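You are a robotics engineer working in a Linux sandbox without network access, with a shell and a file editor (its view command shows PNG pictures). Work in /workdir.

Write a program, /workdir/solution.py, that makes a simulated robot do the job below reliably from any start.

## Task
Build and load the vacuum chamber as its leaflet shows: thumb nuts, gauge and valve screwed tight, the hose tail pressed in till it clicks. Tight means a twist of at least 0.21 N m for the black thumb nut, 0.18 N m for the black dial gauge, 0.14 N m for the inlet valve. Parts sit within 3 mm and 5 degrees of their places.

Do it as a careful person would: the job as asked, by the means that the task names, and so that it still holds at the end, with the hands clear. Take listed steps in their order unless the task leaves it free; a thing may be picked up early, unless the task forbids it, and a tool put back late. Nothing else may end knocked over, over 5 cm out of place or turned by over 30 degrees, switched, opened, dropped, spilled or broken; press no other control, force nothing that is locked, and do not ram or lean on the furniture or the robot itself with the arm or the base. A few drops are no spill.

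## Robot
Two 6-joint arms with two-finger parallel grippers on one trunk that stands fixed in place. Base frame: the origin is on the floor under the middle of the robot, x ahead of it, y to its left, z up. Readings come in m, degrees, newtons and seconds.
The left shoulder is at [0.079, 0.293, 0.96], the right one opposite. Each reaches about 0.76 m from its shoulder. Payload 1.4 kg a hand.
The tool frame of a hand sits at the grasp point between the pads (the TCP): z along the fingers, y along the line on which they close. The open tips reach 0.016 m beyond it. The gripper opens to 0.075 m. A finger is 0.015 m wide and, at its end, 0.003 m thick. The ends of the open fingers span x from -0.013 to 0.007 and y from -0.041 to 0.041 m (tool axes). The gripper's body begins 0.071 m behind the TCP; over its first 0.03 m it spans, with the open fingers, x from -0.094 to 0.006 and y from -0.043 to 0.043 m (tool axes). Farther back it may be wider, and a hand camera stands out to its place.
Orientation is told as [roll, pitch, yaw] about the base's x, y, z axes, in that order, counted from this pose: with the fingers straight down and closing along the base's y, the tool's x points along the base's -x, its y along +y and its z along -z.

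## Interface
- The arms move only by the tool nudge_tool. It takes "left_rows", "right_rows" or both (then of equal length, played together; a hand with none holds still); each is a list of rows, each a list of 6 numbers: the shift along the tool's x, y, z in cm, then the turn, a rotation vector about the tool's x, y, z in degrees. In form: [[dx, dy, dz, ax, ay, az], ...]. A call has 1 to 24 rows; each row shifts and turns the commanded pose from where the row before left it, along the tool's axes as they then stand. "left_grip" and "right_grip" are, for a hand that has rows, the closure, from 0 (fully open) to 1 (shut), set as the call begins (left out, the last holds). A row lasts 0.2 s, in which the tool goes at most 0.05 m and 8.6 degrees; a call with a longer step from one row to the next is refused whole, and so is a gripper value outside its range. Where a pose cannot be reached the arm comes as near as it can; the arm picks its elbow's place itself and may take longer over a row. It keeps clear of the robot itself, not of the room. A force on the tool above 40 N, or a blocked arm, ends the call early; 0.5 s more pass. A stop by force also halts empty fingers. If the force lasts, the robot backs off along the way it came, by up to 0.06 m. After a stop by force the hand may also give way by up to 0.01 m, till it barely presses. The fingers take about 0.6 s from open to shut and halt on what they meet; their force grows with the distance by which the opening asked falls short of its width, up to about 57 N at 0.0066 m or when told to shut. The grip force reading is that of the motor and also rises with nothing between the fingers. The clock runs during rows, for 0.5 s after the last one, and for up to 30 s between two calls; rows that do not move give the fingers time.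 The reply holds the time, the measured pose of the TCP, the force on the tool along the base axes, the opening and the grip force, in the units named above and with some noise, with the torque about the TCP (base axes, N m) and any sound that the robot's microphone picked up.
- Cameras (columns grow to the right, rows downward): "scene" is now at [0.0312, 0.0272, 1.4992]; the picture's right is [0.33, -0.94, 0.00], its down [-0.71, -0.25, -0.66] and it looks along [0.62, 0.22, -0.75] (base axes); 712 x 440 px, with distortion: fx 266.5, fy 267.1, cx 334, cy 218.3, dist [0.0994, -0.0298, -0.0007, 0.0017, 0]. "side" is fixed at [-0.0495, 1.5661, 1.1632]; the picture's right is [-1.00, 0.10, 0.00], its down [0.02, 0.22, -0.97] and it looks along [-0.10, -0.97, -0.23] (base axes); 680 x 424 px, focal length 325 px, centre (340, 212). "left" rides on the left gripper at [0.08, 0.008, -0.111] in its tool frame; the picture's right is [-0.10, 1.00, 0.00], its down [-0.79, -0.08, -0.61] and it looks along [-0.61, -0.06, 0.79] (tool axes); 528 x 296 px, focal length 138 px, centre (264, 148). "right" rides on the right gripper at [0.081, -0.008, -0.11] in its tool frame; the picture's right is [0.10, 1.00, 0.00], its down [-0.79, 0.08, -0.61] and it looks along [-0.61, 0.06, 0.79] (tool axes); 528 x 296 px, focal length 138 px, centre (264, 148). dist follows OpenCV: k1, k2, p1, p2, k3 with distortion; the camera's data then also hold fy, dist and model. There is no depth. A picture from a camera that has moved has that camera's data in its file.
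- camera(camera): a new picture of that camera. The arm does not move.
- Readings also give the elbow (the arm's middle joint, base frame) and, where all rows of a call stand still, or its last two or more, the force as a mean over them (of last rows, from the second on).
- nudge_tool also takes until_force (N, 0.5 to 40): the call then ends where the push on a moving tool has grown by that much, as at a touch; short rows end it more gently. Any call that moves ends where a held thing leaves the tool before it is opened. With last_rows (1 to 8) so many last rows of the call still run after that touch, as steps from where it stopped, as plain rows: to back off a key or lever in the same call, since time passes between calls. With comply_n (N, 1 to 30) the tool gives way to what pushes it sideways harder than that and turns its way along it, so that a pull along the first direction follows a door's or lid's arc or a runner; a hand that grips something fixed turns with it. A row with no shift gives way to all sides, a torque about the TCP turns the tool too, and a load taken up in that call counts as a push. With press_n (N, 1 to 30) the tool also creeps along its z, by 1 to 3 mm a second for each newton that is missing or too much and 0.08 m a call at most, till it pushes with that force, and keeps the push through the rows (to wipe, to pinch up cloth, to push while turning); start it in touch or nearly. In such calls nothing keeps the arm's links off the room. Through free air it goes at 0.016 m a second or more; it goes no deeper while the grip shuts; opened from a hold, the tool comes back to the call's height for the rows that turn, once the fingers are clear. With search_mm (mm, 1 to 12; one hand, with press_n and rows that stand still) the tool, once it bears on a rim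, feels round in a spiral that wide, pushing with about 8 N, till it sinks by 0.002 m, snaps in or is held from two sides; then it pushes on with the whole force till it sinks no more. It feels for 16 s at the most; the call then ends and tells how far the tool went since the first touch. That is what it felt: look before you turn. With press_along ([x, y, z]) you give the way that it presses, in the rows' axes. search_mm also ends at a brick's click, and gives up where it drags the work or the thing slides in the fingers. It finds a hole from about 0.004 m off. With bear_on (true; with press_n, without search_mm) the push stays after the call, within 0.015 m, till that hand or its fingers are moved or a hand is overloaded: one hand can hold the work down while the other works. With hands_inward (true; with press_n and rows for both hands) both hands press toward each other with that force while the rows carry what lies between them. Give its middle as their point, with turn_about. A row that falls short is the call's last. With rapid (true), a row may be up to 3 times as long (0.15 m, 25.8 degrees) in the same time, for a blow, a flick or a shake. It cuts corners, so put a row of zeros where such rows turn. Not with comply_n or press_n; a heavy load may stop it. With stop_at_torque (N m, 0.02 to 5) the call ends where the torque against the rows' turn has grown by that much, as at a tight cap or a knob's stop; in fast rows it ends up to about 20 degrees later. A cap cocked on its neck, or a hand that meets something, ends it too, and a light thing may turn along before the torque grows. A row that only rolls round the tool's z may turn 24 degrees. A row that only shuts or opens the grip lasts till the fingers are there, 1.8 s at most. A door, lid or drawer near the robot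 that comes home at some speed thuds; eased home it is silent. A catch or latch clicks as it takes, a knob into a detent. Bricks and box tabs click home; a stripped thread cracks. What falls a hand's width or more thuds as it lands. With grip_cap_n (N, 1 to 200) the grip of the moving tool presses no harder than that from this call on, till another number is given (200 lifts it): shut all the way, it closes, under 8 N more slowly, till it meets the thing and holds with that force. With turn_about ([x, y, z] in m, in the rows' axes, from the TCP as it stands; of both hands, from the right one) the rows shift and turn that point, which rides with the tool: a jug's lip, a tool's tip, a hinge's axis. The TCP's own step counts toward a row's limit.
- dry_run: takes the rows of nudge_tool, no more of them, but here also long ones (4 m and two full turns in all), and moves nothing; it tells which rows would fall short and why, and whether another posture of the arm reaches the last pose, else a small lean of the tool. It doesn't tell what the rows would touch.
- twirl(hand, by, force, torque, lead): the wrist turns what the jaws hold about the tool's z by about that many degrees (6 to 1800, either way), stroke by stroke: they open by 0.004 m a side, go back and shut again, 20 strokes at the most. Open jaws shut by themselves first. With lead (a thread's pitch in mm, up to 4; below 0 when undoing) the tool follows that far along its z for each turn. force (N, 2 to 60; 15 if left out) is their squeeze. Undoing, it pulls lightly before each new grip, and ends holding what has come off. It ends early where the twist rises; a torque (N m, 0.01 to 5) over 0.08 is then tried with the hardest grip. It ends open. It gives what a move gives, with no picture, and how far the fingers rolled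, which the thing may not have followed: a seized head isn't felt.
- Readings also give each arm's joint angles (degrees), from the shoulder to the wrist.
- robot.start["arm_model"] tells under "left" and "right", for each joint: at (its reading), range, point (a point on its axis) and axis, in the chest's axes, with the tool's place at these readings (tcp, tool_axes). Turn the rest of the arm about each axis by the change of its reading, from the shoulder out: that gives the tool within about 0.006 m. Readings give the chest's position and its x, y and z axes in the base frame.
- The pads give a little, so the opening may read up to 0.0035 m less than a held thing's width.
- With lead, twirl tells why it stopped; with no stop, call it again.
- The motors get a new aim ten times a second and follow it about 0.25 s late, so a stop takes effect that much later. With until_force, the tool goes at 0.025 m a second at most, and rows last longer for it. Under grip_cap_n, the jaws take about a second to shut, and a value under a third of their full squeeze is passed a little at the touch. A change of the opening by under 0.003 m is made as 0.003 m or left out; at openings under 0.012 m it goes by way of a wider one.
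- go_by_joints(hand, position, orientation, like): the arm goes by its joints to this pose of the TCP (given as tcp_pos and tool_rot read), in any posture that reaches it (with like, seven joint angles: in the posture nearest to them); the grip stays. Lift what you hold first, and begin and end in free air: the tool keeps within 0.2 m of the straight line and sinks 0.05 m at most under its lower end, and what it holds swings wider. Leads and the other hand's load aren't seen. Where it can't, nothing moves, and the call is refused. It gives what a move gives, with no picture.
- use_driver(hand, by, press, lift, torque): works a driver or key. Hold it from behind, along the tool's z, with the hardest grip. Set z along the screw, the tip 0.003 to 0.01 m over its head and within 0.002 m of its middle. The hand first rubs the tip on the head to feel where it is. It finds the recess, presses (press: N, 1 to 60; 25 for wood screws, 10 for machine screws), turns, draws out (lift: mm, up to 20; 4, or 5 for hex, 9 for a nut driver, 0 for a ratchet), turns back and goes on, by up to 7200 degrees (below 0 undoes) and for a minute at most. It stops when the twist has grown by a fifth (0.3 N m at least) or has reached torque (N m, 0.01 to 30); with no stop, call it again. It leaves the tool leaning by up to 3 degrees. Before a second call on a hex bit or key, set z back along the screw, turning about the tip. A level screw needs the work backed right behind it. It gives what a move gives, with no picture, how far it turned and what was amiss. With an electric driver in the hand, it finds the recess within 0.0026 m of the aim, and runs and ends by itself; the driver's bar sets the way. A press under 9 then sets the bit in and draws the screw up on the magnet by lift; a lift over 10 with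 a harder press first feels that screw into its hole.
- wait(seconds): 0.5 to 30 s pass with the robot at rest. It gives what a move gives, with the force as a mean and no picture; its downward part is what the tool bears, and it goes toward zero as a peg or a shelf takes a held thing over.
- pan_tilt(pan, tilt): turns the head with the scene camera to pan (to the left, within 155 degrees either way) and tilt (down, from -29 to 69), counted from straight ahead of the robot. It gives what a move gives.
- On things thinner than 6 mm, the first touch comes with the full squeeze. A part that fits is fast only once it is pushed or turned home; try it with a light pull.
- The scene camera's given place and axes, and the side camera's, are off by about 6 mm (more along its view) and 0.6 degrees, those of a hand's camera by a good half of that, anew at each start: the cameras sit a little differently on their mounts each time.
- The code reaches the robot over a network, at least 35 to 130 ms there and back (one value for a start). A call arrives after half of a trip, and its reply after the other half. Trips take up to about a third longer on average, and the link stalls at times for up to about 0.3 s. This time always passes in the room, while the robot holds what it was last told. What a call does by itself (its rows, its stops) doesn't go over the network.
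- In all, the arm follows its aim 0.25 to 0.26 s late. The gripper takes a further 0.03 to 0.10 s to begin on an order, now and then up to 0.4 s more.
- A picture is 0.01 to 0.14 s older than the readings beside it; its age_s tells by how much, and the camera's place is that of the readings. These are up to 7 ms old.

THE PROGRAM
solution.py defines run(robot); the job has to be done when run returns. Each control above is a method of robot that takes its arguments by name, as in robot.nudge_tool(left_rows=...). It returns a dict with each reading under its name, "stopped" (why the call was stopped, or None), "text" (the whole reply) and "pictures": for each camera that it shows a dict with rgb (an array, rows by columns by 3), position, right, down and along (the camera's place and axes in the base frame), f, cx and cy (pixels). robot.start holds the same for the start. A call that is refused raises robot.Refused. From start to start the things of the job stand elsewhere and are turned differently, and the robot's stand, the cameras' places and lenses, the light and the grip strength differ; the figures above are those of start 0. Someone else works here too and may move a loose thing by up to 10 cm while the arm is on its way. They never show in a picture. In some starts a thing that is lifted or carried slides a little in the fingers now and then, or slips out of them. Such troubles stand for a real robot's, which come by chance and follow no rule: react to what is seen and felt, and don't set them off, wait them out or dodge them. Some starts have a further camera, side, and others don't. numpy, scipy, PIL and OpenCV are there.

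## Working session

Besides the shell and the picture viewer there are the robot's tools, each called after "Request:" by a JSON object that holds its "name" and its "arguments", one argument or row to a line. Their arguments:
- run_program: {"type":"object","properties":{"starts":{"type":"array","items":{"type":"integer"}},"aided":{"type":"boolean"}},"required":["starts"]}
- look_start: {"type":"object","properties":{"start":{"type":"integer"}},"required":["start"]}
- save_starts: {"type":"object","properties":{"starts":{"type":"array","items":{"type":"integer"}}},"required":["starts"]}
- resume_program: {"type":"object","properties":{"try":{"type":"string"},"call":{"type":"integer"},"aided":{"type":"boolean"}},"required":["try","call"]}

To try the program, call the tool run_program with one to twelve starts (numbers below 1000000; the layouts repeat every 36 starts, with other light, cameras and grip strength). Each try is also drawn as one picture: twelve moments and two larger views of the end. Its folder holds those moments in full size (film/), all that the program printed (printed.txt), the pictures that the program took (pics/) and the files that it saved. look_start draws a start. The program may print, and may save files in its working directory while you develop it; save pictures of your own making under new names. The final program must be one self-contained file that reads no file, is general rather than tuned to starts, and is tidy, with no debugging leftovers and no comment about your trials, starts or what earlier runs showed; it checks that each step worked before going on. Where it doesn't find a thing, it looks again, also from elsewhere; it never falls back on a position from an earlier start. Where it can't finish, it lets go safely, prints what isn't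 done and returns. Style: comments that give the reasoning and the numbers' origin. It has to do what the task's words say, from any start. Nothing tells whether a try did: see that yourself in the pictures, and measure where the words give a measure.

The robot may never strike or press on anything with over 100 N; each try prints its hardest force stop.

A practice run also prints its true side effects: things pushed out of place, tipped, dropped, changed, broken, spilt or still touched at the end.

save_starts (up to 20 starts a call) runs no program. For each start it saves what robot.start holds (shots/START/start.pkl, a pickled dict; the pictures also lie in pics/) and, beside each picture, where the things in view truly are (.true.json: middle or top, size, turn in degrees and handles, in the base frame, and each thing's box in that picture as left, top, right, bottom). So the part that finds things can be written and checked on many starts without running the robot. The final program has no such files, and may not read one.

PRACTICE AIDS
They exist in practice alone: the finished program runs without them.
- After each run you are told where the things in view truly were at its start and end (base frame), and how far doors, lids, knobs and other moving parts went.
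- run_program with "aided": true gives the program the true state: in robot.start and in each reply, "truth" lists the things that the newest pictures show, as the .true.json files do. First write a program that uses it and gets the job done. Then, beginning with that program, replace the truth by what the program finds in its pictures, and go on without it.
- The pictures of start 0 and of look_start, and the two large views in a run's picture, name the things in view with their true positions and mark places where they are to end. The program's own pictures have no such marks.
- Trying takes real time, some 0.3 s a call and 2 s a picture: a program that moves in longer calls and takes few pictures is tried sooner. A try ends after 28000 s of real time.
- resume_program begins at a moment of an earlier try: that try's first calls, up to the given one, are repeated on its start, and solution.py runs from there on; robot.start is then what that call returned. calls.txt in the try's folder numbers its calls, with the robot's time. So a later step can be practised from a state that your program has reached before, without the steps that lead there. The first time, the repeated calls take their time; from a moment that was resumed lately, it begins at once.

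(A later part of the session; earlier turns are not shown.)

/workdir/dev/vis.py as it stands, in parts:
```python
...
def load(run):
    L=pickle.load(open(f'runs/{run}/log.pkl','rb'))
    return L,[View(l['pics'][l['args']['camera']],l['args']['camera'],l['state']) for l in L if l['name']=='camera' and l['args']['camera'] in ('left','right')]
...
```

```bash
cd /workdir; for s in 1 4 2 3; do echo "=== $s"; grep -E "FAILED|GAVE|PLAN|DRAG|ASIDE|SITE|BASE|Trace|~|SITS|no way|^ *[0-9]+ wall" runs/034_start$s/notes.txt | cut -c1-150; done
```

```text
=== 1
  34 SITE [0.39 0.07 0.74]
  34 ASIDE nut right 0.33 18.00 [277.1 106.7 740.3] yaw 0.0 tilt 0.0 [236.8 150.  740. ] yaw 0.0 tilt 0.0
  37 FAILED the nut is not where it was
  45 ASIDE nut right 0.62 18.00 [274.5   7.4 740. ] yaw 0.0 tilt 0.0 [236.8 -20.  740. ] yaw 0.0 tilt 0.0
  63 DRAG left 4.07 47.00 [-38.79 -78.27  -0.29] [35.27 28.93 29.64]
  90 BASE [385.7  71.  740.3] yaw -89.7 tilt 0.2 [388.6  76.5 742.1] yaw -87.3 tilt 0.5 0.71
  90 PLAN black gasket left 2.03 30.00 [110. 150.]
 105    ~ right hand out of reach, approached as far as the arm can: row 2 (row 2: the arm would meet the robot's body; short by 0.013 m and 2.0 degre
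 123   SITS black gasket [0.37 0.66 0.61] [-0.13 -0.29  0.  ] 0.74 0.46
 123 PLAN cradle left 2.62 30.00 [180.   0.]
 155   SITS cradle [-0.37  0.07  0.76] [ 0.11 -0.22  0.13] 0.79 0.79
 155 PLAN blank right 1.85 30.00 [180. 270.]
 156    ~ right hand out of reach, approached as far as the arm can: row 4 (row 4: the arm would meet the robot's body; short by 0.009 m and 0.0 degre
 157 GAVE UP blank the right arm was stopped: out of reach
 157 PLAN blank right 1.38 24.00 [180. 270.]
 168   no way left 0.02
 197   SITS blank [-0.01 -0.53  0.01] [-0.12 -0.25 -0.45] 0.94 0.77
 197 PLAN blank right 2.02 12.00 [180. 270.]
 233   SITS blank [-0.7  -1.49  0.51] [-0.14  0.58 -1.29] 0.93 0.77
 233 PLAN sinker left 2.40 18.00 [180.   0.]
 233   no way left 0.02
 271   SITS sinker [-1.53  0.7   0.06] [ 0.26  0.4  -1.43] 0.69 0.90
 271 PLAN tube left 0.57 24.00 [100. 150.]
 289 FAILED the tube is not seen in the fingers
 293   no way left 0.02
 295   no way left 0.02
 307 PLAN tube left 0.60 24.00 [ 30. 150.]
 309 FAILED the tube is not where it was
 316 PLAN tube left 0.60 24.00 [ 90. 150.]
 318 FAILED the tube is not where it was
 318 GAVE UP tube the tube is not where it was
 318 wall 1492.71 cpu 122.00
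=== 4
  34 SITE [0.4  0.08 0.74]
  34 ASIDE sinker left 1.20 18.00 [332.3 153.9 740.3] yaw -179.7 tilt 0.0 [315.5 290.  740. ] yaw 90.0 tilt 0.0
  50 DRAG left 4.93 47.00 [-81.56  10.78  -0.38] [35.67 28.31 29.76]
  73 BASE [410.   80.4 740.4] yaw -86.4 tilt 0.1 [410.6  82.4 740.6] yaw -86.7 tilt 0.9 0.65
  73 PLAN black gasket left 1.93 30.00 [110. 150.]
 103   SITS black gasket [-0.12 -0.28 -0.  ] [-0.13 -0.13  0.  ] 0.77 0.46
 103 PLAN cradle left 3.09 30.00 [180.   0.]
 134   SITS cradle [-0.55  0.84  0.53] [ 0.6  -0.39 -0.05] 0.79 0.82
 134 PLAN blank right 1.59 30.00 [180. 270.]
 254   SITS blank [-0.75  0.18  0.94] [ 0.57  0.52 -1.24] 0.86 0.73
 254 PLAN blank right 1.18 24.00 [180. 270.]
 290   SITS blank [-0.67 -0.39 -0.86] [ 0.38  0.5  -2.13] 0.94 0.58
 290 PLAN blank right 2.16 18.00 [180. 270.]
 301    ~ stopped in row 6 (right hand): the held thing left the tool; the commanded pose is now the measured one
 301 GAVE UP blank the right arm was stopped: stopped in row 6 (right hand): the held thing left the tool; the commanded pose is now the measured one
 304 PLAN sinker left 1.18 18.00 [0. 0.]
 342   SITS sinker [-0.78  1.88 -0.4 ] [ 0.29 -2.12  0.2 ] 0.79 0.93
 342 PLAN tube left 0.63 24.00 [100. 150.]
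 593 FAILED the tube does not go into its seat
 597   no way left 0.02
 599   no way left 0.02
 599   no way left 0.01
 599 GAVE UP tube no clear way for the left arm
 604 wall 3162.55 cpu 136.61
=== 2
  34 SITE [0.46 0.09 0.74]
  34 ASIDE sinker left 0.95 6.00 [454.5 153.9 740.2] yaw 68.8 tilt 0.0 [411.5 360.  740. ] yaw 0.0 tilt 0.0
  56 ASIDE nut left 0.39 18.00 [468.1  69.7 740. ] yaw 0.0 tilt 0.0 [454.8 290.  740. ] yaw 0.0 tilt 0.0
  75 DRAG left 3.01 47.00 [-165.66  -25.01   -0.1 ] [-23.21 -39.17  29.78]
 107 BASE [459.3  92.4 740.1] yaw -170.9 tilt 0.0 [459.6  93.2 743.7] yaw -175.2 tilt 1.0 0.75
 107 PLAN black gasket left 1.64 36.00 [290.  50.]
 143   SITS black gasket [ 0.23 -0.21 -0.47] [ 0.44 -0.51 -0.  ] 0.72 0.36
 143 PLAN cradle left 2.95 30.00 [180. 180.]
 179   SITS cradle [-2.54  0.44  1.78] [-0.05 -0.05 -0.01] 0.83 0.81
 179 PLAN blank right 1.85 42.00 [180.  90.]
 296 GAVE UP blank the blank does not go into its seat
 300 PLAN blank right 6.70 36.00 [180.  90.]
 344 GAVE UP blank the blank is not seen in the fingers
 349 PLAN blank right 4.09 30.00 [180.  90.]
 361    ~ stopped in row 9 (right hand): the held thing left the tool; the commanded pose is now the measured one
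 361 GAVE UP blank the right arm was stopped: stopped in row 9 (right hand): the held thing left the tool; the commanded pose is now the measured one
 366 PLAN sinker left 0.60 18.00 [  0. 180.]
 403   SITS sinker [-1.43 -1.96  0.87] [-0.48 -0.28  0.62] 0.34 0.93
 403 PLAN tube left 1.19 36.00 [250.  50.]
 425 FAILED the tube is not seen in the fingers
 428   no way left 0.02
 430   no way left 0.02
 430   no way left 0.01
 430 GAVE UP tube no clear way for the left arm
 433 wall 2055.06 cpu 109.56
=== 3
  34 SITE [ 0.46 -0.02  0.74]
  34 ASIDE nut left 0.48 18.00 [448.7  54.8 739.9] yaw 0.0 tilt 0.0 [394.8 260.  740. ] yaw 0.0 tilt 0.0
  55 ASIDE nut right 0.46 18.00 [453.2 -31.8 740. ] yaw -0.0 tilt 0.0 [ 384.8 -170.   740. ] yaw 0.0 tilt 0.0
  75 DRAG right 7.92 52.00 [-167.21  -48.07   -0.25] [ 33.7  -30.62  29.07]
 106 BASE [462.7 -12.9 740.2] yaw -95.0 tilt 0.0 [467.1 -17.4 741.8] yaw -99.0 tilt 0.7 0.79
 106 PLAN black gasket left 1.62 30.00 [100. 150.]
 123   no way right 0.02
 148   SITS black gasket [ 1.08 -0.36 -0.19] [-0.12  0.6  -0.  ] 0.66 0.46
 148 PLAN cradle left 3.73 30.00 [180.   0.]
 185   SITS cradle [-0.27  0.68  1.1 ] [-0.34 -1.58 -0.08] 0.77 0.79
 185 PLAN blank right 1.44 30.00 [180. 270.]
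 193 GAVE UP blank the fingers closed to 0.0 mm on the blank
 196 PLAN blank right 1.15 24.00 [180. 270.]
 210 GAVE UP blank the fingers closed to 0.0 mm on the blank
 214 PLAN blank right 2.28 18.00 [180. 270.]
 218 GAVE UP blank the blank is not where it was
 218 PLAN sinker left 1.38 18.00 [180.   0.]
 218   no way left 0.02
 219   no way left 0.02
 247   SITS sinker [ 2.01 -0.82 -1.15] [-1.19 -1.47  2.37] 0.21 0.93
 247 PLAN tube left 0.86 30.00 [ 90. 160.]
 303 FAILED the tube is not seen in the fingers
 307   no way left 0.02
 308   no way left 0.02
 308   no way left 0.01
 308 GAVE UP tube no clear way for the left arm
 313 wall 1669.94 cpu 121.45
```

```bash
cd /workdir && for s in 6 9 14 16; do echo "=== $s"; grep -E "FAILED|GAVE|DRAG|ASIDE|SITE|Trace|~|no way|CHECKPOINT (survey|base|done|scr|nuts|end)|^ *[0-9]+ wall" runs/034_start$s/notes.txt | sed 's/CHECKPOINT //' | cut -c1-130 | awk '{ if ($2=="done"||$2=="screwed") printf "%s; ", $0; else print "\n" $0 }' | grep -v '^$' | sed -E 's/wall //g; s/clock //g; s/done //g; s/\.[0-9];/;/g'; done
```

```text
=== 6
  34 survey 233 69.40
  34 SITE [ 0.41 -0.02  0.74]
  34 DRAG left 3.58 47.00 [-144.27  -75.8    -0.51] [34.75 29.43 29.77]
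  66 base 392 172.20
 106 black gasket 577 243.70; 
 108 FAILED the cradle is not where it was
 154 cradle 756 339.70;  199 blank 933 420.80;  238 blank 1110 494.70;  295 blank 1366 599.50;  336 sinker 1548 679.80;  372 tube 1699 748.10;  408 red gasket 1838 808.60;  452 lid 2020 884.80;  494 washer 2283 960.10;  533 washer 2566 1035.00;  568 washer 2787 1094.30;  608 nut 2981 1158.50;  676 screwed nut 4110 1382.80;  711 nut 4341 1446.20; 
 718 GAVE UP the fingers are not on the nut
 721 screwed nut 4455 1480.30;  796 nut 5071 1616.70;  857 screwed nut 5932 1830.90; 
 978    ~ stopped in row 8 (right hand): the held thing left the tool; the commanded pose is now the measured one
1012    ~ stopped in row 11 (right hand): the held thing left the tool; the commanded pose is now the measured one
1022    ~ stopped in row 11 (right hand): the held thing left the tool; the commanded pose is now the measured one
1023    ~ stopped in row 1 (right hand): the held thing left the tool; the commanded pose is now the measured one
1023 GAVE UP the right arm was stopped: stopped in row 1 (right hand): the held thing left the tool; the commanded pose is now the
1059    ~ stopped in row 10 (right hand): the held thing left the tool; the commanded pose is now the measured one
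1064 nuts tight 8821 2370.20
1091 ring 8954 2414.00; 1118 ring 9065 2458.40; 1153 valve 9200 2515.60; 1240 screwed valve 10723 2836.90; 1356 gauge 11583 3037.60; 
1408    ~ stopped in row 13 (right hand): the torque grew by the amount asked; the commanded pose is now the measured one
1413 screwed gauge 12605 3248.50; 
1425 GAVE UP tail the fingers closed to 0.0 mm on the tail
1431 end 12652 3279.50
1431 12651.67 cpu 203.78
=== 9
  34 survey 224 70.80
  34 SITE [0.37 0.06 0.74]
  34 ASIDE nut right 0.60 18.00 [323.1 171.  740. ] yaw 0.0 tilt 0.0 [ 468.8 -210.   740. ] yaw 0.0 tilt 0.0
  37 FAILED the nut is not where it was
  45 ASIDE nut right 0.45 18.00 [353.7  84.2 740. ] yaw 0.0 tilt 0.0 [ 468.8 -210.   740. ] yaw 0.0 tilt 0.0
  68 ASIDE nut right 0.35 18.00 [335.7  39.9 740.2] yaw 0.0 tilt 0.0 [ 448.8 -130.   740. ] yaw 0.0 tilt 0.0
  86 DRAG left 3.64 47.00 [-124.28  -62.07    0.03] [37.4  26.01 29.74]
 117 base 579 278.90
 157 black gasket 781 357.10;  186 cradle 880 403.40;  222 blank 1040 476.10;  259 blank 1208 544.40;  293 blank 1331 598.50; 
 308 FAILED the fingers closed to 21.7 mm on the sinker
 354 sinker 1552 706.00;  389 tube 1695 772.00;  420 red gasket 1816 831.00;  455 lid 1965 895.60;  533 washer 2616 1053.10;  568 washer 2785 1111.30;  599 washer 2983 1164.70;  661 nut 3516 1288.70;  722 screwed nut 4488 1501.30;  746 nut 4574 1540.40;  804 screwed nut 5544 1744.30;  855 nut 5898 1841.30;  916 screwed nut 6951 2052.50; 
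1130 nuts tight 9985 2634.30
1163 ring 10201 2687.90; 1196 ring 10371 2745.20; 1230 valve 10482 2809.90; 
1284    ~ stopped in row 17 (left hand): the held thing left the tool; the commanded pose is now the measured one
1289 screwed valve 11324 3024.90; 1330 gauge 11491 3099.00; 1373 screwed gauge 12297 3269.70; 
1418 end 12558 3359.50
1418 12558.53 cpu 196.32
=== 14
  34 survey 229 68.20
  34 SITE [0.43 0.1  0.74]
  34 ASIDE sinker left 0.61 18.00 [321.2  98.1 740.2] yaw 167.3 tilt 0.0 [505.5 470.  740. ] yaw 30.0 tilt 0.0
  54 ASIDE nut right 0.65 18.00 [323.4 165.7 740.2] yaw -0.0 tilt 0.0 [288.8 -70.  740. ] yaw 0.0 tilt 0.0
  76 DRAG left 2.80 47.00 [-55.59 -28.26  -0.23] [-27.44 -36.27  29.85]
  94   no way left 0.02
 102 base 534 249.20
 116    ~ right hand out of reach, approached as far as the arm can: row 4 (row 4: the arm would meet the robot's body; short by 0
 138 black gasket 719 320.90;  177 cradle 856 386.80; 
 294 GAVE UP blank the blank does not go into its seat
 337 blank 1652 687.70;  369 blank 1763 744.20;  409 sinker 1918 814.60;  442 tube 2041 875.70;  481 red gasket 2194 941.20;  550 lid 2650 1068.50;  591 washer 2902 1148.40;  618 washer 3053 1193.80;  654 washer 3263 1252.40;  722 nut 3761 1374.10;  780 screwed nut 4729 1577.10;  823 nut 5012 1656.30;  882 screwed nut 5820 1857.20;  915 nut 5936 1904.80;  974 screwed nut 7021 2106.40; 
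1089    ~ stopped in row 7 (left hand): the held thing left the tool; the commanded pose is now the measured one
1110    ~ stopped in row 10 (left hand): the held thing left the tool; the commanded pose is now the measured one
1154    ~ stopped in row 11 (left hand): the held thing left the tool; the commanded pose is now the measured one
1155    ~ stopped in row 1 (left hand): the held thing left the tool; the commanded pose is now the measured one
1155 GAVE UP the left arm was stopped: stopped in row 1 (left hand): the held thing left the tool; the commanded pose is now the m
1158 nuts tight 9596 2580.90
1187 ring 9695 2629.00; 1218 ring 9839 2678.50; 1251 valve 10002 2744.10; 
1288    ~ stopped in row 9 (left hand): the held thing left the tool; the commanded pose is now the measured one
1293 screwed valve 10632 2892.90; 
1295 GAVE UP gauge the gauge is not where it was
1330    ~ heard: snap
1341 end 10935 2984.80
1341 10935.02 cpu 191.06
=== 16
  34 survey 239 69.00
  34 SITE [0.4  0.06 0.74]
  34 ASIDE nut right 0.44 18.00 [304.9 127.  740.2] yaw 0.0 tilt 0.0 [ 488.8 -300.   740. ] yaw 0.0 tilt 0.0
  54 DRAG right 3.70 47.00 [-80.87 -10.05  -0.17] [ 35.77 -28.23  29.73]
  79 base 476 202.50
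 110 black gasket 630 264.10;  141 cradle 734 312.90;  178 blank 886 381.40;  214 blank 1043 448.30;  253 blank 1235 523.60;  305 sinker 1495 626.60;  346 tube 1650 701.30;  384 red gasket 1779 765.40;  429 lid 1998 845.60; 
 509    ~ heard: thud
 512 washer 2525 993.70;  557 washer 2804 1075.50;  665 washer 3738 1279.30;  728 nut 4334 1400.00;  800 screwed nut 5293 1631.70;  833 nut 5426 1686.20;  893 screwed nut 6174 1891.90;  927 nut 6377 1953.80;  986 screwed nut 7323 2157.70; 
1046    ~ heard: thud
1154    ~ stopped in row 12 (left hand): the held thing left the tool; the commanded pose is now the measured one
1200    ~ stopped in row 10 (left hand): the held thing left the tool; the commanded pose is now the measured one
1212    ~ stopped in row 9 (left hand): the held thing left the tool; the commanded pose is now the measured one
1225    ~ stopped in row 9 (right hand): the held thing left the tool; the commanded pose is now the measured one
1230 nuts tight 10465 2798.60
1255 ring 10554 2838.10; 1285 ring 10705 2888.10; 1318 valve 10839 2939.70; 
1365    ~ stopped in row 7 (left hand): the held thing left the tool; the commanded pose is now the measured one
1370 screwed valve 11418 3109.80; 1430 gauge 11625 3199.50; 
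1481    ~ stopped in row 19 (left hand): the torque grew by the amount asked; the commanded pose is now the measured one
1486 screwed gauge 12484 3405.90; 
1525    ~ heard: snap
1539 end 12838 3505.50
1539 12837.94 cpu 208.37
```

```bash
cd /workdir && grep -E "CHECKPOINT survey" runs/033_start*/notes.txt | cut -c1-80; awk '$1>=655 && $1<=1131' runs/034_start9/notes.txt | grep -E "step|AFTER|CRANK|screw |stroke" | sed -E 's/ +/ /g; s/F \[[^]]*\]//; s/M \[ ?[^ ]+ [^ ]+ /Mz [/; s/@\[[^]]*\]//g; s/ t0//g' | cut -c1-150 | awk '/stroke/{n++; if(n>11) next} {print}'
```

```text
runs/033_start1/notes.txt:  34 CHECKPOINT survey wall 158 clock 68.90
runs/033_start14/notes.txt:  34 CHECKPOINT survey wall 147 clock 67.60
runs/033_start16/notes.txt:  34 CHECKPOINT survey wall 164 clock 68.60
runs/033_start4/notes.txt:  34 CHECKPOINT survey wall 153 clock 68.70
runs/033_start6/notes.txt:  34 CHECKPOINT survey wall 144 clock 69.20
runs/033_start9/notes.txt:  34 CHECKPOINT survey wall 159 clock 70.70
 661 CRANK nut left 210.00 12.00
 666 screw [-0.39 0.29 -0.7 ] [-0.07 -0.01 0. ] 0.79 0.86
 669 stroke 160.40 Mz 0.03 off [-1.81 -2.86 -5.1 ] open 29.10
 674 stroke 320.70 Mz 0.09 off [-1.61 -2.38 -0.43] open 29.10
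 679 stroke 480.57 Mz 0.07 off [-1.77 -2.1 -1.18] open 28.80
 684 stroke 640.56 Mz 0.06 off [-1.75 -2.5 -1.25] open 29.50
 689 stroke 800.44 Mz 0.05 off [-1.7 -1.77 -1.41] open 29.10
 694 stroke 960.51 Mz 0.05 off [-1.82 -1.85 -1.15] open 28.50
 699 stroke 1120.31 Mz 0.07 off [-1.65 -1.79 -1.18] open 29.10
 704 stroke 1280.37 Mz 0.00 off [-1.64 -1.67 -0.91] open 29.50
 709 stroke 1440.40 Mz 0.09 off [-1.66 -2.18 -1.66] open 29.10
 714 stroke 1600.39 Mz 0.08 off [-1.66 -1.87 -0.95] open 28.80
 719 stroke 1755.03 Mz 0.03 off [-1.79 -2.16 -1.35] open 29.50
 746 CRANK nut left 210.00 18.00
 748 screw [-0.02 0.35 0.08] [-0.13 0.03 0. ] 0.83 0.87
 855 CRANK nut left 215.00 18.00
 860 screw [-0.01 0.27 0.59] [-0.08 0.02 0. ] 0.79 0.86
 916 CRANK nut left 220.00 12.00
 919 screw [-0.24 0.3 -0.61] [-0.06 -0.04 0. ] 0.91 0.68
 921 step nut 1794.84 lag 0.18 Mz [0.07]  off [-1.11 -0.91 -1.4 ] open 29.10
 922 step nut 1834.69 lag 0.16 Mz [0.07]  off [-2.02 -1.4 -1.63] open 28.80
 923 step nut 1874.44 lag 0.24 Mz [0.09]  off [-1.97 -1.02 -1.55] open 28.80
 924 step nut 1914.31 lag 0.13 Mz [0.05]  off [-2.02 -0.89 -3.11] open 28.80
 925 step nut 1954.28 lag 0.03 Mz [0.02]  off [-2.39 -0.32 -3.27] open 28.80
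 926 step nut 1974.74 lag 0.50 Mz [0.05]  off [-0.49 2.75 -3.31] open 28.80
 930 step nut 2014.45 lag 0.29 Mz [0.04]  off [ 0.36 -0.07 2.34] open 28.80
 931 step nut 2054.37 lag 0.08 Mz [0.04]  off [-0.28 -1.69 2.14] open 28.80
 932 step nut 2094.19 lag 0.18 Mz [0.08]  off [-1.28 -2.11 0.94] open 28.80
 933 step nut 2133.83 lag 0.36 Mz [0.03]  off [-1.63 -2.44 0.47] open 28.80
 934 step nut 2173.63 lag 0.20 Mz [0.1 ]  off [-2.97 -1.71 0.26] open 28.80
 935 step nut 2194.54 lag 0.32 Mz [0.03]  off [-2.25 0.25 0.16] open 28.80
 940 AFTER nut False over seat -1.79 yaw -173.99 0.00 0.79 lid z0.871 y-90 nut z0.88 y-116
 940 CRANK nut left 210.00 18.00
 943 screw [-0.06 0.32 0.22] [-0.08 0.01 0. ] 0.93 0.75
 945 step nut 1795.18 lag -0.02 Mz [0.08]  off [-0.15 0.28 -1.75] open 29.50
 946 step nut 1834.90 lag 0.28 Mz [0.07]  off [-0.38 0.98 -1.67] open 29.50
 947 step nut 1874.75 lag 0.15 Mz [0.04]  off [-0.19 1.81 -2.81] open 29.50
 948 step nut 1914.78 lag -0.03 Mz [0.07]  off [ 0.41 2.3 -3.28] open 29.50
 949 step nut 1954.77 lag 0.01 Mz [0.08]  off [ 0.43 2.57 -3.69] open 29.50
 953 step nut 1994.20 lag 0.56 Mz [0.03]  off [ 1.08 0.91 -0.4 ] open 29.10
 954 step nut 2034.14 lag 0.07 Mz [0.03]  off [ 1.06 0.63 -0.41] open 29.10
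 955 step nut 2073.90 lag 0.24 Mz [0.12]  off [ 0.86 0.82 -1.57] open 29.10
 956 step nut 2113.64 lag 0.26 Mz [0.08]  off [ 0.71 0.8 -1.72] open 29.10
 957 step nut 2152.64 lag 1.00 Mz [0.21]  off [-1.67 0.28 -2.31] open 28.80
 962 AFTER nut True over seat -1.17 yaw 156.86 -0.00 0.92 lid z0.871 y-90 nut z0.879 y-142
 962 CRANK nut left 215.00 18.00
 965 screw [-0.17 0.13 0.19] [ 0.02 -0.12 0. ] 0.87 0.75
 967 step nut 1794.66 lag -0.06 Mz [0.05]  off [ 1.93 -0.95 -1.56] open 29.10
 968 step nut 1834.45 lag 0.21 Mz [0.06]  off [ 2.83 -1.79 -1.65] open 29.10
 969 step nut 1874.51 lag -0.07 Mz [0.07]  off [ 1.48 -2.94 -3.05] open 29.10
 970 step nut 1914.72 lag -0.20 Mz [0.01]  off [-0.3 -3.39 -3.29] open 29.10
 971 step nut 1954.63 lag 0.09 Mz [0.04]  off [-2.67 -1.83 -3.33] open 29.10
 972 step nut 1969.95 lag -0.19 Mz [0.06]  off [-4.57 -2.27 -3.35] open 29.10
 976 step nut 2009.76 lag 0.18 Mz [0.03]  off [ 1.75 -0.53 0.44] open 29.50
 977 step nut 2049.71 lag 0.05 Mz [0.05]  off [ 1.78 -1.67 0.28] open 29.50
 978 step nut 2089.69 lag 0.02 Mz [0.06]  off [ 0.88 -2.34 -1.18] open 29.50
 979 step nut 2129.59 lag 0.10 Mz [0.11]  off [-0.01 -2.44 -1.32] open 29.50
 980 step nut 2168.84 lag 0.75 Mz [0.07]  off [-0.01 0.22 -1.63] open 29.10
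 981 step nut 2184.02 lag 1.01 Mz [0.25]  off [-0.66 -0.38 -2.02] open 29.10
 986 AFTER nut True over seat -0.37 yaw -154.47 0.00 0.92 lid z0.871 y-90 nut z0.879 y-142
 986 CRANK nut left 200.00 18.00
 989 screw [-0.25 0.15 -0.76] [ 0.03 -0.03 -0. ] 0.85 0.72
 991 step nut 2233.61 lag 0.93 Mz [0.16]  off [ 1.52 0.22 -3.71] open 29.50
 996 AFTER nut True over seat -1.04 yaw 146.94 -0.00 0.88 lid z0.871 y-90 nut z0.879 y-142
 996 CRANK nut left 200.00 18.00
 998 screw [-0.32 0.16 -0.87] [ 0.03 -0.05 -0. ] 0.85 0.74
1000 step nut 2272.65 lag 0.96 Mz [0.14]  off [ 1.28 0.81 -1.94] open 29.10
1001 step nut 2311.53 lag 1.12 Mz [0.17]  off [ 1.06 0.29 -2.31] open 28.80
1002 step nut 2350.56 lag 0.96 Mz [0.26]  off [-0.1 0.28 -3.94] open 29.50
1003 step nut 2389.72 lag 0.84 Mz [0.14]  off [-0.26 2.63 -3.75] open 29.50
1004 step nut 2428.94 lag 0.78 Mz [0.12]  off [ 2.79 6.49 -3.94] open 28.80
1008 step nut 2467.86 lag 1.08 Mz [0.19]  off [ 1.06 0.57 -0.75] open 29.10
1009 step nut 2506.99 lag 0.87 Mz [0.2 ]  off [ 0.6 0.21 -1.19] open 28.80
1010 step nut 2545.71 lag 1.28 Mz [0.2 ]  off [-0.72 1.13 -3.32] open 29.50
1011 step nut 2585.19 lag 0.52 Mz [0.15]  off [-0.59 1.78 -3.36] open 29.50
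1012 step nut 2624.13 lag 1.06 Mz [0.18]  off [ 3.41 6.96 -3.6 ] open 28.80
1017 AFTER nut False over seat -0.23 yaw 116.42 -0.00 0.80 lid z0.871 y-90 nut z0.879 y-142
1017 CRANK nut left 210.00 18.00
1020 screw [0.06 0.28 0.28] [-0. 0.01 0. ] 0.97 0.79
1022 step nut 2191.33 lag 1.31 Mz [0.23]  off [ 3.03 1.32 -2.3 ] open 28.80
1023 step nut 2230.27 lag 1.06 Mz [0.22]  off [ 2.9 0.29 -2.16] open 29.10
1024 step nut 2269.58 lag 0.68 Mz [0.19]  off [ 1.09 0.43 -3.06] open 29.10
1025 step nut 2309.05 lag 0.54 Mz [0.12]  off [ 0.73 3.19 -3.11] open 28.80
1026 step nut 2347.64 lag 1.41 Mz [0.2 ]  off [ 3.47 7.21 -2.95] open 28.80
1030 step nut 2386.75 lag 0.88 Mz [0.09]  off [ 3.52 1.77 -0.32] open 28.80
1031 step nut 2425.42 lag 1.33 Mz [0.2 ]  off [ 7.32 -0.28 -0.05] open 29.10
1032 step nut 2465.27 lag 0.15 Mz [0.11]  off [ 8.23 -6.63 -1.37] open 28.80
1033 step nut 2506.01 lag -0.74 Mz [0.03]  off [ 2.14 -17.15 -1.28] open 22.30
1038 AFTER nut True over seat -0.86 yaw 163.49 -0.00 0.87 lid z0.871 y-90 nut z0.879 y-164
1038 CRANK nut left 215.00 18.00
1041 screw [-0.08 0.3 0.07] [-0.11 -0.01 -0. ] 0.90 0.74
1043 step nut 2223.51 lag 0.52 Mz [0.08]  off [ 0.37 -0.73 -0.83] open 28.80
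1044 step nut 2261.99 lag 1.52 Mz [0.25]  off [ 0.29 -0.43 -0.75] open 29.10
1045 step nut 2300.84 lag 1.15 Mz [0.17]  off [ 2. -2.68 -2.29] open 29.10
1046 step nut 2340.14 lag 0.70 Mz [0.16]  off [ 0.34 -1.64 -2.58] open 28.80
1047 step nut 2378.71 lag 1.43 Mz [0.24]  off [-2.63 -1.69 -2.47] open 28.80
1048 step nut 2398.34 lag 0.65 Mz [0.15]  off [-2.99 -0.95 -2.59] open 29.10
1052 step nut 2438.13 lag 0.20 Mz [0.06]  off [-1.39 -1.19 1.15] open 28.80
1053 step nut 2476.64 lag 1.49 Mz [0.23]  off [ 3.43 -1.86 1.27] open 29.10
1054 step nut 2516.43 lag 0.22 Mz [0.11]  off [ 5.88 -8.13 0.01] open 29.10
1055 step nut 2557.27 lag -0.85 Mz [0.04]  off [ -1.62 -18.96 -0.06] open 21.10
1060 AFTER nut True over seat -1.08 yaw -167.72 0.00 0.80 lid z0.871 y-90 nut z0.879 y-164
1060 CRANK nut left 200.00 18.00
1063 screw [-0.17 0.31 -0.8 ] [-0.13 0. 0. ] 0.87 0.69
1065 step nut 2663.78 lag 0.35 Mz [0.15]  off [-3.65 -1.91 -3.8 ] open 29.50
1066 step nut 2702.94 lag 0.84 Mz [0.08]  off [ 0.17 -0.52 -3.67] open 28.80
1067 step nut 2741.68 lag 1.26 Mz [0.22]  off [-1.24 1.46 -4.88] open 29.10
1068 step nut 2780.99 lag 0.69 Mz [0.21]  off [-0.31 0.54 -4.81] open 29.50
1069 step nut 2820.66 lag 0.34 Mz [0.08]  off [-0.36 1.92 -4.74] open 29.10
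1073 step nut 2859.95 lag 0.71 Mz [0.1 ]  off [0.84 0.01 1.45] open 29.50
1074 step nut 2899.26 lag 0.69 Mz [0.13]  off [ 1.44 -0.23 1.3 ] open 28.80
1075 step nut 2937.92 lag 1.34 Mz [0.23]  off [ 1.64 -1.28 -0.76] open 29.10
1076 step nut 2976.88 lag 1.04 Mz [0.16]  off [-0.12 0.9 -1.2 ] open 29.50
1077 step nut 3016.18 lag 0.71 Mz [0.1 ]  off [ 2.77 4.84 -0.77] open 28.80
1082 AFTER nut False over seat -0.76 yaw 84.37 0.00 0.76 lid z0.871 y-90 nut z0.879 y-164
1082 CRANK nut left 210.00 18.00
1085 screw [0.09 0.08 0.44] [ 0.06 0. -0. ] 0.97 0.77
1087 step nut 2545.25 lag 0.76 Mz [0.04]  off [ 2.85 1.18 -2.06] open 28.80
1088 step nut 2583.83 lag 1.42 Mz [0.2 ]  off [ 2.29 0.47 -1.55] open 29.10
1089 step nut 2622.55 lag 1.28 Mz [0.25]  off [ 0.24 1.16 -2.75] open 29.50
1090 step nut 2661.62 lag 0.93 Mz [0.12]  off [ 0.58 1.81 -2.52] open 29.50
1091 step nut 2700.38 lag 1.24 Mz [0.17]  off [ 2.89 5.99 -2.93] open 28.80
1092 step nut 2715.83 lag 0.19 Mz [0.06]  off [ 6.84 7.03 -2.75] open 28.80
1096 step nut 2754.88 lag 0.94 Mz [0.18]  off [ 3.05 1.44 -1.31] open 29.10
1097 step nut 2793.56 lag 1.32 Mz [0.19]  off [ 3.6 0.37 -1.34] open 28.80
1098 step nut 2832.36 lag 1.20 Mz [0.17]  off [ 2.38 -0.58 -1.95] open 29.10
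1099 step nut 2871.37 lag 0.99 Mz [0.19]  off [ 0.8 0.25 -2.73] open 29.10
1100 step nut 2910.16 lag 1.21 Mz [0.09]  off [ 1.03 3.15 -2.55] open 28.80
1101 step nut 2924.98 lag 0.88 Mz [0.2 ]  off [ 3.3 4. -2.55] open 29.50
1106 AFTER nut False over seat -0.94 yaw 104.52 -0.00 0.71 lid z0.871 y-90 nut z0.879 y-169
1106 CRANK nut left 215.00 18.00
1109 screw [ 0.05 0.25 -0.01] [-0.08 0.03 0. ] 0.88 0.73
1111 step nut 2596.46 lag 0.82 Mz [0.12]  off [ 1.56 -0.4 -1.07] open 28.80
1112 step nut 2634.92 lag 1.53 Mz [0.21]  off [ 3.21 -1.39 -1.52] open 29.10
1113 step nut 2673.61 lag 1.31 Mz [0.19]  off [ 2.89 -3.4 -3.36] open 29.50
1114 step nut 2712.71 lag 0.90 Mz [0.13]  off [ 0.45 -1.47 -3.79] open 29.10
1115 step nut 2751.20 lag 1.52 Mz [0.21]  off [ 3.52 4.48 -3.72] open 28.80
1116 step nut 2772.05 lag 0.11 Mz [0.08]  off [ 6.08 3.3 -3.96] open 29.10
1120 step nut 2811.36 lag 0.70 Mz [0.12]  off [ 1.39 -1.17 -1.48] open 29.10
1121 step nut 2849.89 lag 1.47 Mz [0.26]  off [ 0.55 -0.48 -1.52] open 28.80
1122 step nut 2888.78 lag 1.11 Mz [0.22]  off [ 2.28 -2.98 -2.99] open 29.50
1123 step nut 2927.70 lag 1.09 Mz [0.17]  off [ 0.37 1.04 -3.35] open 29.50
1124 step nut 2966.32 lag 1.38 Mz [0.2 ]  off [ 5.28 6.81 -3.46] open 28.80
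1125 step nut 2987.04 lag 0.21 Mz [0.12]  off [11.6 6. -3.16] open 26.70
1130 AFTER nut False over seat -0.26 yaw 122.51 0.00 0.90 lid z0.871 y-90 nut z0.879 y-169
```

```bash
cd /workdir && f(){ awk -v a=$2 -v b=$3 '$1>=a && $1<=b' runs/034_start$1/notes.txt | grep -E "step|AFTER|CRANK|screw |under|down|SITS|~|press" | sed -E 's/ +/ /g; s/F \[[^]]*\]//; s/M \[ ?[^ ]+ [^ ]+ /Mz [/; s/@\[[^]]*\]//g; s/ t0//g; s/lid z.*//' | cut -c1-130 | awk '/step/{printf "%d:%s/%s ", $4,$6,$8; if(0)print; next} {print "\n" $0}' | grep -v '^$' | tr -d '[]'; }; f 9 1197 1373; echo; f 16 1286 1486; echo; f 14 1219 1293; echo;  f 6 1119 1413 | grep -v under
```

```text
1224 under 5.84 at  1.41 -0.83 -0.   0.69 -0.23
1225 down  0.87 -0.12 5.37 0.45 0.05 0.04
1230 SITS valve -0.26 0.16 0.56 1.33 1.1 0.36 0.46 0.81
1230 CRANK valve left 200.00 12.00
1233 screw  0.56 -0.09 -1.63  0.2 0.05 -5.15 0.49 0.75
79:0.01/0.08 159:0.17/0.07 199:0.18/0.07 279:-0.08/0.07 359:-0.10/0.05 399:0.10/0.06 479:-0.17/0.07 559:0.14/0.04 599:0.18/0.07 679:-0.05/-0.05 759:0.16/0.06 799:0.07/0.08 879:-0.08/0.05 959:-0.07/0.05 999:0.20/0.04 1078:0.72/0.14 1158:-0.18/0.07 1198:0.01/0.01 1278:0.68/0.19 1358:-0.17/0.02 1399:-0.20/0.02 1478:0.57/0.16 1558:0.10/0.05 1599:-0.56/-0.01 1678:0.74/0.21 
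1284 ~ stopped in row 17 (left hand): the held thing left the tool; the commanded pose is now the measured one
1760:-1.45/0.03 
1289 AFTER valve True over seat -1.93 yaw 17.16 -16.72 0.48 
1323 under 1.72 at -0.3 -0.11 -0.  -0.43 -0.27
1324 under 4.34 at  0.46 0.27 -0.   0.11 -0.14
1325 down -0.76 -0.14 3.67 -0.29 0.11 0.07
1330 SITS gauge 0.21 1.74 0.61  1.74 -0.14 1.23 0.44 0.85
1330 CRANK gauge left 200.00 18.00
1334 screw  0.04 0.19 -0.74 -0.04 0.08 0.79 0.67 0.85
60:-0.04/0.09 120:-0.36/0.04 180:-0.58/0.03 240:0.22/0.1 300:0.20/0.06 360:-0.43/0. 420:0.12/0.04 481:-0.19/0.05 541:-0.04/0.09 601:-0.39/0.02 661:0.14/0.08 721:-0.47/0.01 781:0.15/0.01 841:0.02/0.08 901:0.05/0.05 961:0.19/0.03 1021:-0.05/0.03 1080:1.32/0.32 
1373 AFTER gauge True over seat -0.35 yaw -37.56 2.03 0.87 

1312 under 5.27 at -0.09 0.28 -0.  -0.62 -0.21
1313 down 0.01 0.04 5.04  0.07 0.09 -0.08
1318 SITS valve -0.36 0.1 2.02 -0.53 0.36 -0.88 0.41 0.82
1318 CRANK valve left 140.00 24.00
1322 screw -0.14 0.32 -1.05 -0.06 -0.08 0.76 0.62 0.80
79:0.02/0.1 140:-0.16/0.05 220:-0.04/0.06 280:0.15/0.09 360:-0.06/0.04 420:0.01/0.09 500:-0.04/0.08 559:0.03/0.04 639:-0.03/0.02 699:0.16/0.07 779:0.05/0.07 839:0.01/0.06 919:0.10/0.07 979:0.11/0.06 1059:-0.18/0.07 1119:0.09/0.09 1199:0.10/0.12 
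1365 ~ stopped in row 7 (left hand): the held thing left the tool; the commanded pose is now the measured one
1237:21.63/-0.02 
1370 AFTER valve True over seat -0.94 yaw -133.24 -5.25 0.48 
1422 under 4.55 at -0.52 0.26 0.  -0.88 -0.15
1423 down -0.67 -0.51 5.06 -0.11 0.19 0.05
1430 SITS gauge -0.05 1.13 2.61 -1.17 -2.02 2.02 0.62 0.75
1430 CRANK gauge left 150.00 18.00
1434 screw  0.14 0.17 -2.63 -0.23 -0.05 -1.32 0.58 0.84
59:0.59/0.1 118:0.99/0.06 149:0.70/0.07 208:0.11/0.07 239:0.19/0.09 298:0.83/0.07 328:0.79/0.06 388:0.22/0.05 419:0.36/0.07 478:0.39/0.09 508:0.69/0.05 568:0.32/0.06 599:0.31/0.02 658:0.92/0.07 688:0.54/0.02 748:0.15/0.05 779:0.33/0.07 838:0.63/0.07 869:0.21/0.08 928:0.23/0.08 958:0.64/0.05 1018:0.47/0.11 1049:0.38/0.04 
1481 ~ stopped in row 19 (left hand): the torque grew by the amount asked; the commanded pose is now the measured one
1107:1.58/0.11 
1486 AFTER gauge True over seat -2.18 yaw -61.64 7.87 0.75 

1245 under 4.46 at  1.04 -0.48 0.   0.35 -0.1 
1246 down  0.77 -0.08 7.32 -0.15 -0.22 0.13
1251 SITS valve -0.41 -0.33 0.35 -1.19 1. -1.42 0.37 0.79
1251 CRANK valve left 215.00 18.00
1255 screw  0.08 -0.07 -1.08  0.14 0.15 -4.63 0.77 0.72
79:0.26/0.06 159:0.03/0.04 215:-0.14/0.06 294:0.26/0.04 374:0.30/0.09 430:-0.26/0.07 510:0.11/0.11 590:0.26/0.01 645:-0.20/0.05 725:0.53/0.07 805:-0.32/0.08 860:-0.15/0.05 940:0.03/0.04 1020:0.21/0.07 1075:0.17/0.13 1154:0.74/0.15 
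1288 ~ stopped in row 9 (left hand): the held thing left the tool; the commanded pose is now the measured one
1192:42.38/0.03 
1293 AFTER valve True over seat -2.02 yaw -12.22 4.61 0.44 

1148 down 0.24 0.52 6.58  0.13 0.14 -0.01
1153 SITS valve -0.13 0.37 2.13  1.75 1.18 -1.14 0.51 0.86
1153 CRANK valve right 160.00 18.00
1157 screw  0.56 0.4 -1.39 0.04 0.09 2.02 0.87 0.72
80:-0.14/0.04 159:0.05/0.02 239:-0.00/0.08 319:-0.01/0.05 399:0.18/0.07 479:0.15/0.07 559:0.15/0.02 639:0.02/0.07 719:-0.28/0.02 799:0.29/0.09 879:0.09/0.11 958:0.15/0.06 1038:0.02/0.1 1118:0.68/0.1 1197:0.34/0.14 1277:0.58/0.12 1357:0.22/0.07 1436:0.74/0.08 1516:0.05/0.06 1595:0.60/0.09 1675:0.53/0.12 1754:0.41/0.11 1834:0.25/0.09 1913:0.76/0.15 1993:0.41/0.13 2072:0.47/0.11 2152:0.19/0.09 2232:0.64/0.11 2312:0.06/0.1 2390:0.91/0.18 2470:0.41/0.06 2549:0.66/0.12 
1240 AFTER valve False over seat -0.37 yaw 13.12 10.76 0.53 
1351 down 1.08 1.99 4.04  0.49 -0.12 -0.05
1356 SITS gauge -1.17 1.15 0.92 1.38 0.7 1.21 0.39 0.86
1356 CRANK gauge right 140.00 30.00
1359 screw -0.31 0.1 -1.76 -0. -0.01 0.94 0.74 0.85
59:0.34/0.09 119:0.55/0.07 162:0.26/0.06 222:-0.29/0.06 252:0.23/0.08 312:0.70/0.09 343:-0.01/0.05 403:0.20/0.07 432:0.22/0.09 492:0.49/0.03 522:0.14/0.02 582:0.29/0.1 613:0.11/0.02 673:-0.32/0.04 703:-0.21/0.02 762:0.26/0.08 792:0.09/0.05 852:-0.01/0.08 882:0.21/0.03 942:0.59/0.05 973:0.08/0.01 1032:0.34/0.06 1062:0.17/0.07 
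1408 ~ stopped in row 13 (right hand): the torque grew by the amount asked; the commanded pose is now the measured one
1086:36.40/-0.18 
1413 AFTER gauge True over seat -1.12 yaw -57.30 -0.72 0.86 
```

```bash
cd /workdir && cat > dev/sc.sh <<'EOF'
awk -v a=$2 -v b=$3 '$1>=a && $1<=b' runs/$1/notes.txt | grep -E "step|AFTER|CRANK|screw |~|GAVE" | sed -E 's/ +/ /g; s/F \[[^]]*\]//; s/M \[ ?[^ ]+ [^ ]+ /Mz [/; s/@\[[^]]*\]//g; s/ t0//g; s/yaw [^l]*lid/lid/' | cut -c1-100 | awk '/step/{printf "%d:%s ", $4,$8; next} /screw/{printf "z%s ", $0; next} {print "\n" $0}' | grep -v '^$' | tr -d '[]'
EOF
bash dev/sc.sh 034_start6 712 1064 | cut -c1-220; python - <<'EOF'
import pickle
L=pickle.load(open('/workdir/runs/032_start0/log.pkl','rb')); last=None
for l in L:
    t=l['reply'].get('truth') or []
    s=[(x['name'][-3:],x['foot_top_z'][0],x['yaw'],x['tilt']) for x in t if 'lid' in x['name'] or ('nut' in x['name'] and x['foot_top_z'][0]>.8)]
    if s and s!=last and len(s)>1 and s[1][1]<.882: print(l['n'],s,l['reply'].get('left_moment'))
    last=s
EOF
```

```text
z 715 screw -0.2 -0.41 0.36  0.11 0.02 -0.  0.83 0.86 
 718 GAVE UP the fingers are not on the nut
 796 CRANK nut right 215.00 18.00
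z 801 screw 0.32 0.44 0.01 -0.06 0.12 -0.  0.69 0.84 
 857 CRANK nut right 140.00 30.00
z 860 screw 0.13 0.01 0.28  0.13 0.08 -0.  0.85 0.77 1795:0.04 1835:0.1 1875:0.06 1895:0.01 1935:0.06 1975:0.08 2015:0.05 2036:0.06 
 877 AFTER nut False over seat 0.31 lid z0.871 y-85 nut z0.88 y158
 877 CRANK nut right 200.00 12.00
z 880 screw -0.14 -0.16 0.63  0.03 -0.02 -0.  0.83 0.86 40:0.08 80:0.09 120:0.06 160:0.04 200:0.04 240:0.07 280:0.08 320:0.07 360:0.08 399:0.03 
 899 AFTER nut False over seat 6.06 lid z0.871 y-85 nut z0.88 y158
 899 CRANK nut right 215.00 18.00
z 902 screw  0.26 0.4 -0.13 -0.08 0.08 0.  0.80 0.76 1794:0.06 1834:0.04 1874:0.05 1915:0.08 1955:0.05 1995:0.05 2035:0.06 2075:0.12 2115:0.09 2154:0.09 2170:0.13 
 922 AFTER nut False over seat -0.95 lid z0.871 y-85 nut z0.879 y106
 922 CRANK nut right 140.00 30.00
z 925 screw 0.19 0.11 0.32 0.04 0.07 0.  0.83 0.75 2075:0.04 2115:0.08 2154:0.14 
 934 AFTER nut True over seat -0.22 lid z0.871 y-85 nut z0.879 y106
 934 CRANK nut right 200.00 12.00
z 937 screw -0.2 -0.11 0.59  0.03 -0.01 0.  0.78 0.85 439:0.05 479:0.01 519:0.09 559:0.06 599:0.02 639:0.06 679:0.06 719:0.08 759:0.05 799:0.01 
 956 AFTER nut False over seat 4.40 lid z0.871 y-85 nut z0.879 y106
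 956 CRANK nut right 215.00 18.00
z 959 screw  0.24 0.55 -0.18 -0.15 0. 0.  0.81 0.72 2209:0.2 
 966 AFTER nut True over seat 0.03 lid z0.871 y-85 nut z0.879 y99
 966 CRANK nut right 140.00 30.00
z 968 screw 0.07 0.03 0.4  0.07 0.02 0.  0.83 0.78 2193:0.16 2232:0.22 2271:0.17 2294:0.1 2334:0.11 
 978 ~ stopped in row 8 (right hand): the held thing left the tool; the commanded pose is now the me
2365:0.04 
 983 AFTER nut True over seat -0.19 lid z0.871 y-85 nut z0.879 y99
 983 CRANK nut right 210.00 12.00
z 986 screw -0.13 -0.2 0.76 0.06 0.03 0.  0.93 0.72 839:0.09 879:0.03 919:0.07 959:0.03 999:0.04 1039:0.05 1079:0.05 1119:0.05 1159:0.08 1199:0.04 
1005 AFTER nut False over seat 3.30 lid z0.871 y-85 nut z0.879 y99
1005 CRANK nut right 215.00 18.00
z1008 screw 0.25 0.45 0.11 -0.07 0.07 -0.  0.77 0.74 2248:0.24 2287:0.05 
1012 ~ stopped in row 11 (right hand): the held thing left the tool; the commanded pose is now the m
2327:0.02 
1017 AFTER nut True over seat 0.29 lid z0.871 y-85 nut z0.879 y98
1017 CRANK nut right 140.00 30.00
z1019 screw  0.09 -0.02 0.22 0.11 0.05 0.  0.83 0.78 2404:0.24 
1022 ~ stopped in row 11 (right hand): the held thing left the tool; the commanded pose is now the m
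2444:-0.01 
1023 ~ stopped in row 1 (right hand): the held thing left the tool; the commanded pose is now the me
1023 GAVE UP the right arm was stopped: stopped in row 1 (right hand): the held thing left the tool;
1026 CRANK nut left 210.00 12.00
z1031 screw -0.4 -0.06 0.22  0.13 -0.16 -0.  0.91 0.75 1239:0.09 1278:0.08 1318:0.09 1357:0.06 1397:0.03 1437:0.05 1477:0.06 1517:0.02 1556:0.04 1596:0.01 
1050 AFTER nut False over seat 2.27 lid z0.871 y-85 nut z0.879 y98
1050 CRANK nut right 215.00 18.00
z1055 screw 0.14 0.38 0.04 -0.08 0.03 0.  0.80 0.71 2366:0.24 2406:0.1 
1059 ~ stopped in row 10 (right hand): the held thing left the tool; the commanded pose is now the m
2447:-0.01 
1064 AFTER nut True over seat 0.51 lid z0.871 y-85 nut z0.879 y98
771 [('lid', 0.871, -79.0, 0), ('nut', 0.881, 57.0, 0)] [-0.19, 0.0, 0.09]
772 [('lid', 0.871, -79.0, 0), ('nut', 0.881, -33.0, 0)] [-0.04, -0.07, 0.03]
775 [('lid', 0.871, -79.0, 0), ('nut', 0.881, -32.0, 0)] [-0.03, -0.04, -0.01]
777 [('lid', 0.871, -79.0, 0), ('nut', 0.881, -154.0, 0)] [0.0, -0.08, 0.07]
778 [('lid', 0.871, -79.0, 0), ('nut', 0.88, 116.0, 0)] [-0.05, -0.08, 0.04]
783 [('lid', 0.871, -79.0, 0), ('nut', 0.88, -6.0, 0)] [-0.11, -0.02, 0.03]
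784 [('lid', 0.871, -79.0, 0), ('nut', 0.88, -97.0, 0)] [-0.08, -0.05, 0.05]
789 [('lid', 0.871, -79.0, 0), ('nut', 0.879, 140.0, 0)] [-0.07, -0.07, 0.09]
790 [('lid', 0.871, -79.0, 0), ('nut', 0.879, 49.0, 0)] [-0.11, -0.1, 0.07]
795 [('lid', 0.87, -79.0, 1), ('nut', 0.878, -73.0, 0)] [-0.02, -0.07, 0.11]
796 [('lid', 0.868, -79.0, 4), ('nut', 0.878, -164.0, 0)] [-0.12, -0.07, 0.06]
803 [('lid', 0.868, -79.0, 4), ('nut', 0.878, -165.0, 0)] [0.2, 0.0, 0.06]
804 [('lid', 0.868, -79.0, 4), ('nut', 0.878, -166.0, 0)] [-0.28, 0.02, 0.05]
806 [('lid', 0.868, -79.0, 4), ('nut', 0.878, -168.0, 0)] [-0.15, -0.18, 0.09]
807 [('lid', 0.868, -79.0, 4), ('nut', 0.878, -170.0, 0)] [-0.37, 0.07, 0.12]
809 [('lid', 0.868, -79.0, 4), ('nut', 0.878, -173.0, 0)] [-0.31, -0.2, 0.1]
810 [('lid', 0.868, -79.0, 4), ('nut', 0.878, -176.0, 0)] [-0.5, 0.08, 0.1]
812 [('lid', 0.868, -79.0, 4), ('nut', 0.878, 180.0, 0)] [-0.41, -0.09, 0.08]
813 [('lid', 0.868, -79.0, 4), ('nut', 0.878, 176.0, 0)] [-0.43, 0.06, 0.09]
815 [('lid', 0.868, -79.0, 4), ('nut', 0.878, 171.0, 0)] [-0.57, 0.03, 0.1]
816 [('lid', 0.868, -79.0, 4), ('nut', 0.878, 165.0, 0)] [-0.2, 0.23, 0.11]
818 [('lid', 0.868, -79.0, 4), ('nut', 0.878, 159.0, 0)] [-0.57, 0.13, 0.15]
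819 [('lid', 0.868, -79.0, 5), ('nut', 0.878, 153.0, 0)] [-0.56, 0.2, 0.12]
821 [('lid', 0.868, -79.0, 5), ('nut', 0.878, 145.0, 0)] [-0.54, 0.29, 0.11]
822 [('lid', 0.868, -79.0, 5), ('nut', 0.878, 137.0, 0)] [-0.47, 0.25, 0.12]
824 [('lid', 0.867, -79.0, 5), ('nut', 0.878, 128.0, 0)] [-0.46, 0.41, 0.14]
825 [('lid', 0.867, -79.0, 5), ('nut', 0.878, 119.0, 0)] [-0.34, 0.37, 0.13]
827 [('lid', 0.867, -79.0, 5), ('nut', 0.878, 108.0, 0)] [-0.2, 0.51, 0.15]
828 [('lid', 0.867, -79.0, 5), ('nut', 0.878, 98.0, 0)] [-0.1, 0.47, 0.13]
830 [('lid', 0.867, -79.0, 6), ('nut', 0.878, 98.0, 0)] [-0.05, 0.6, 0.0]
```

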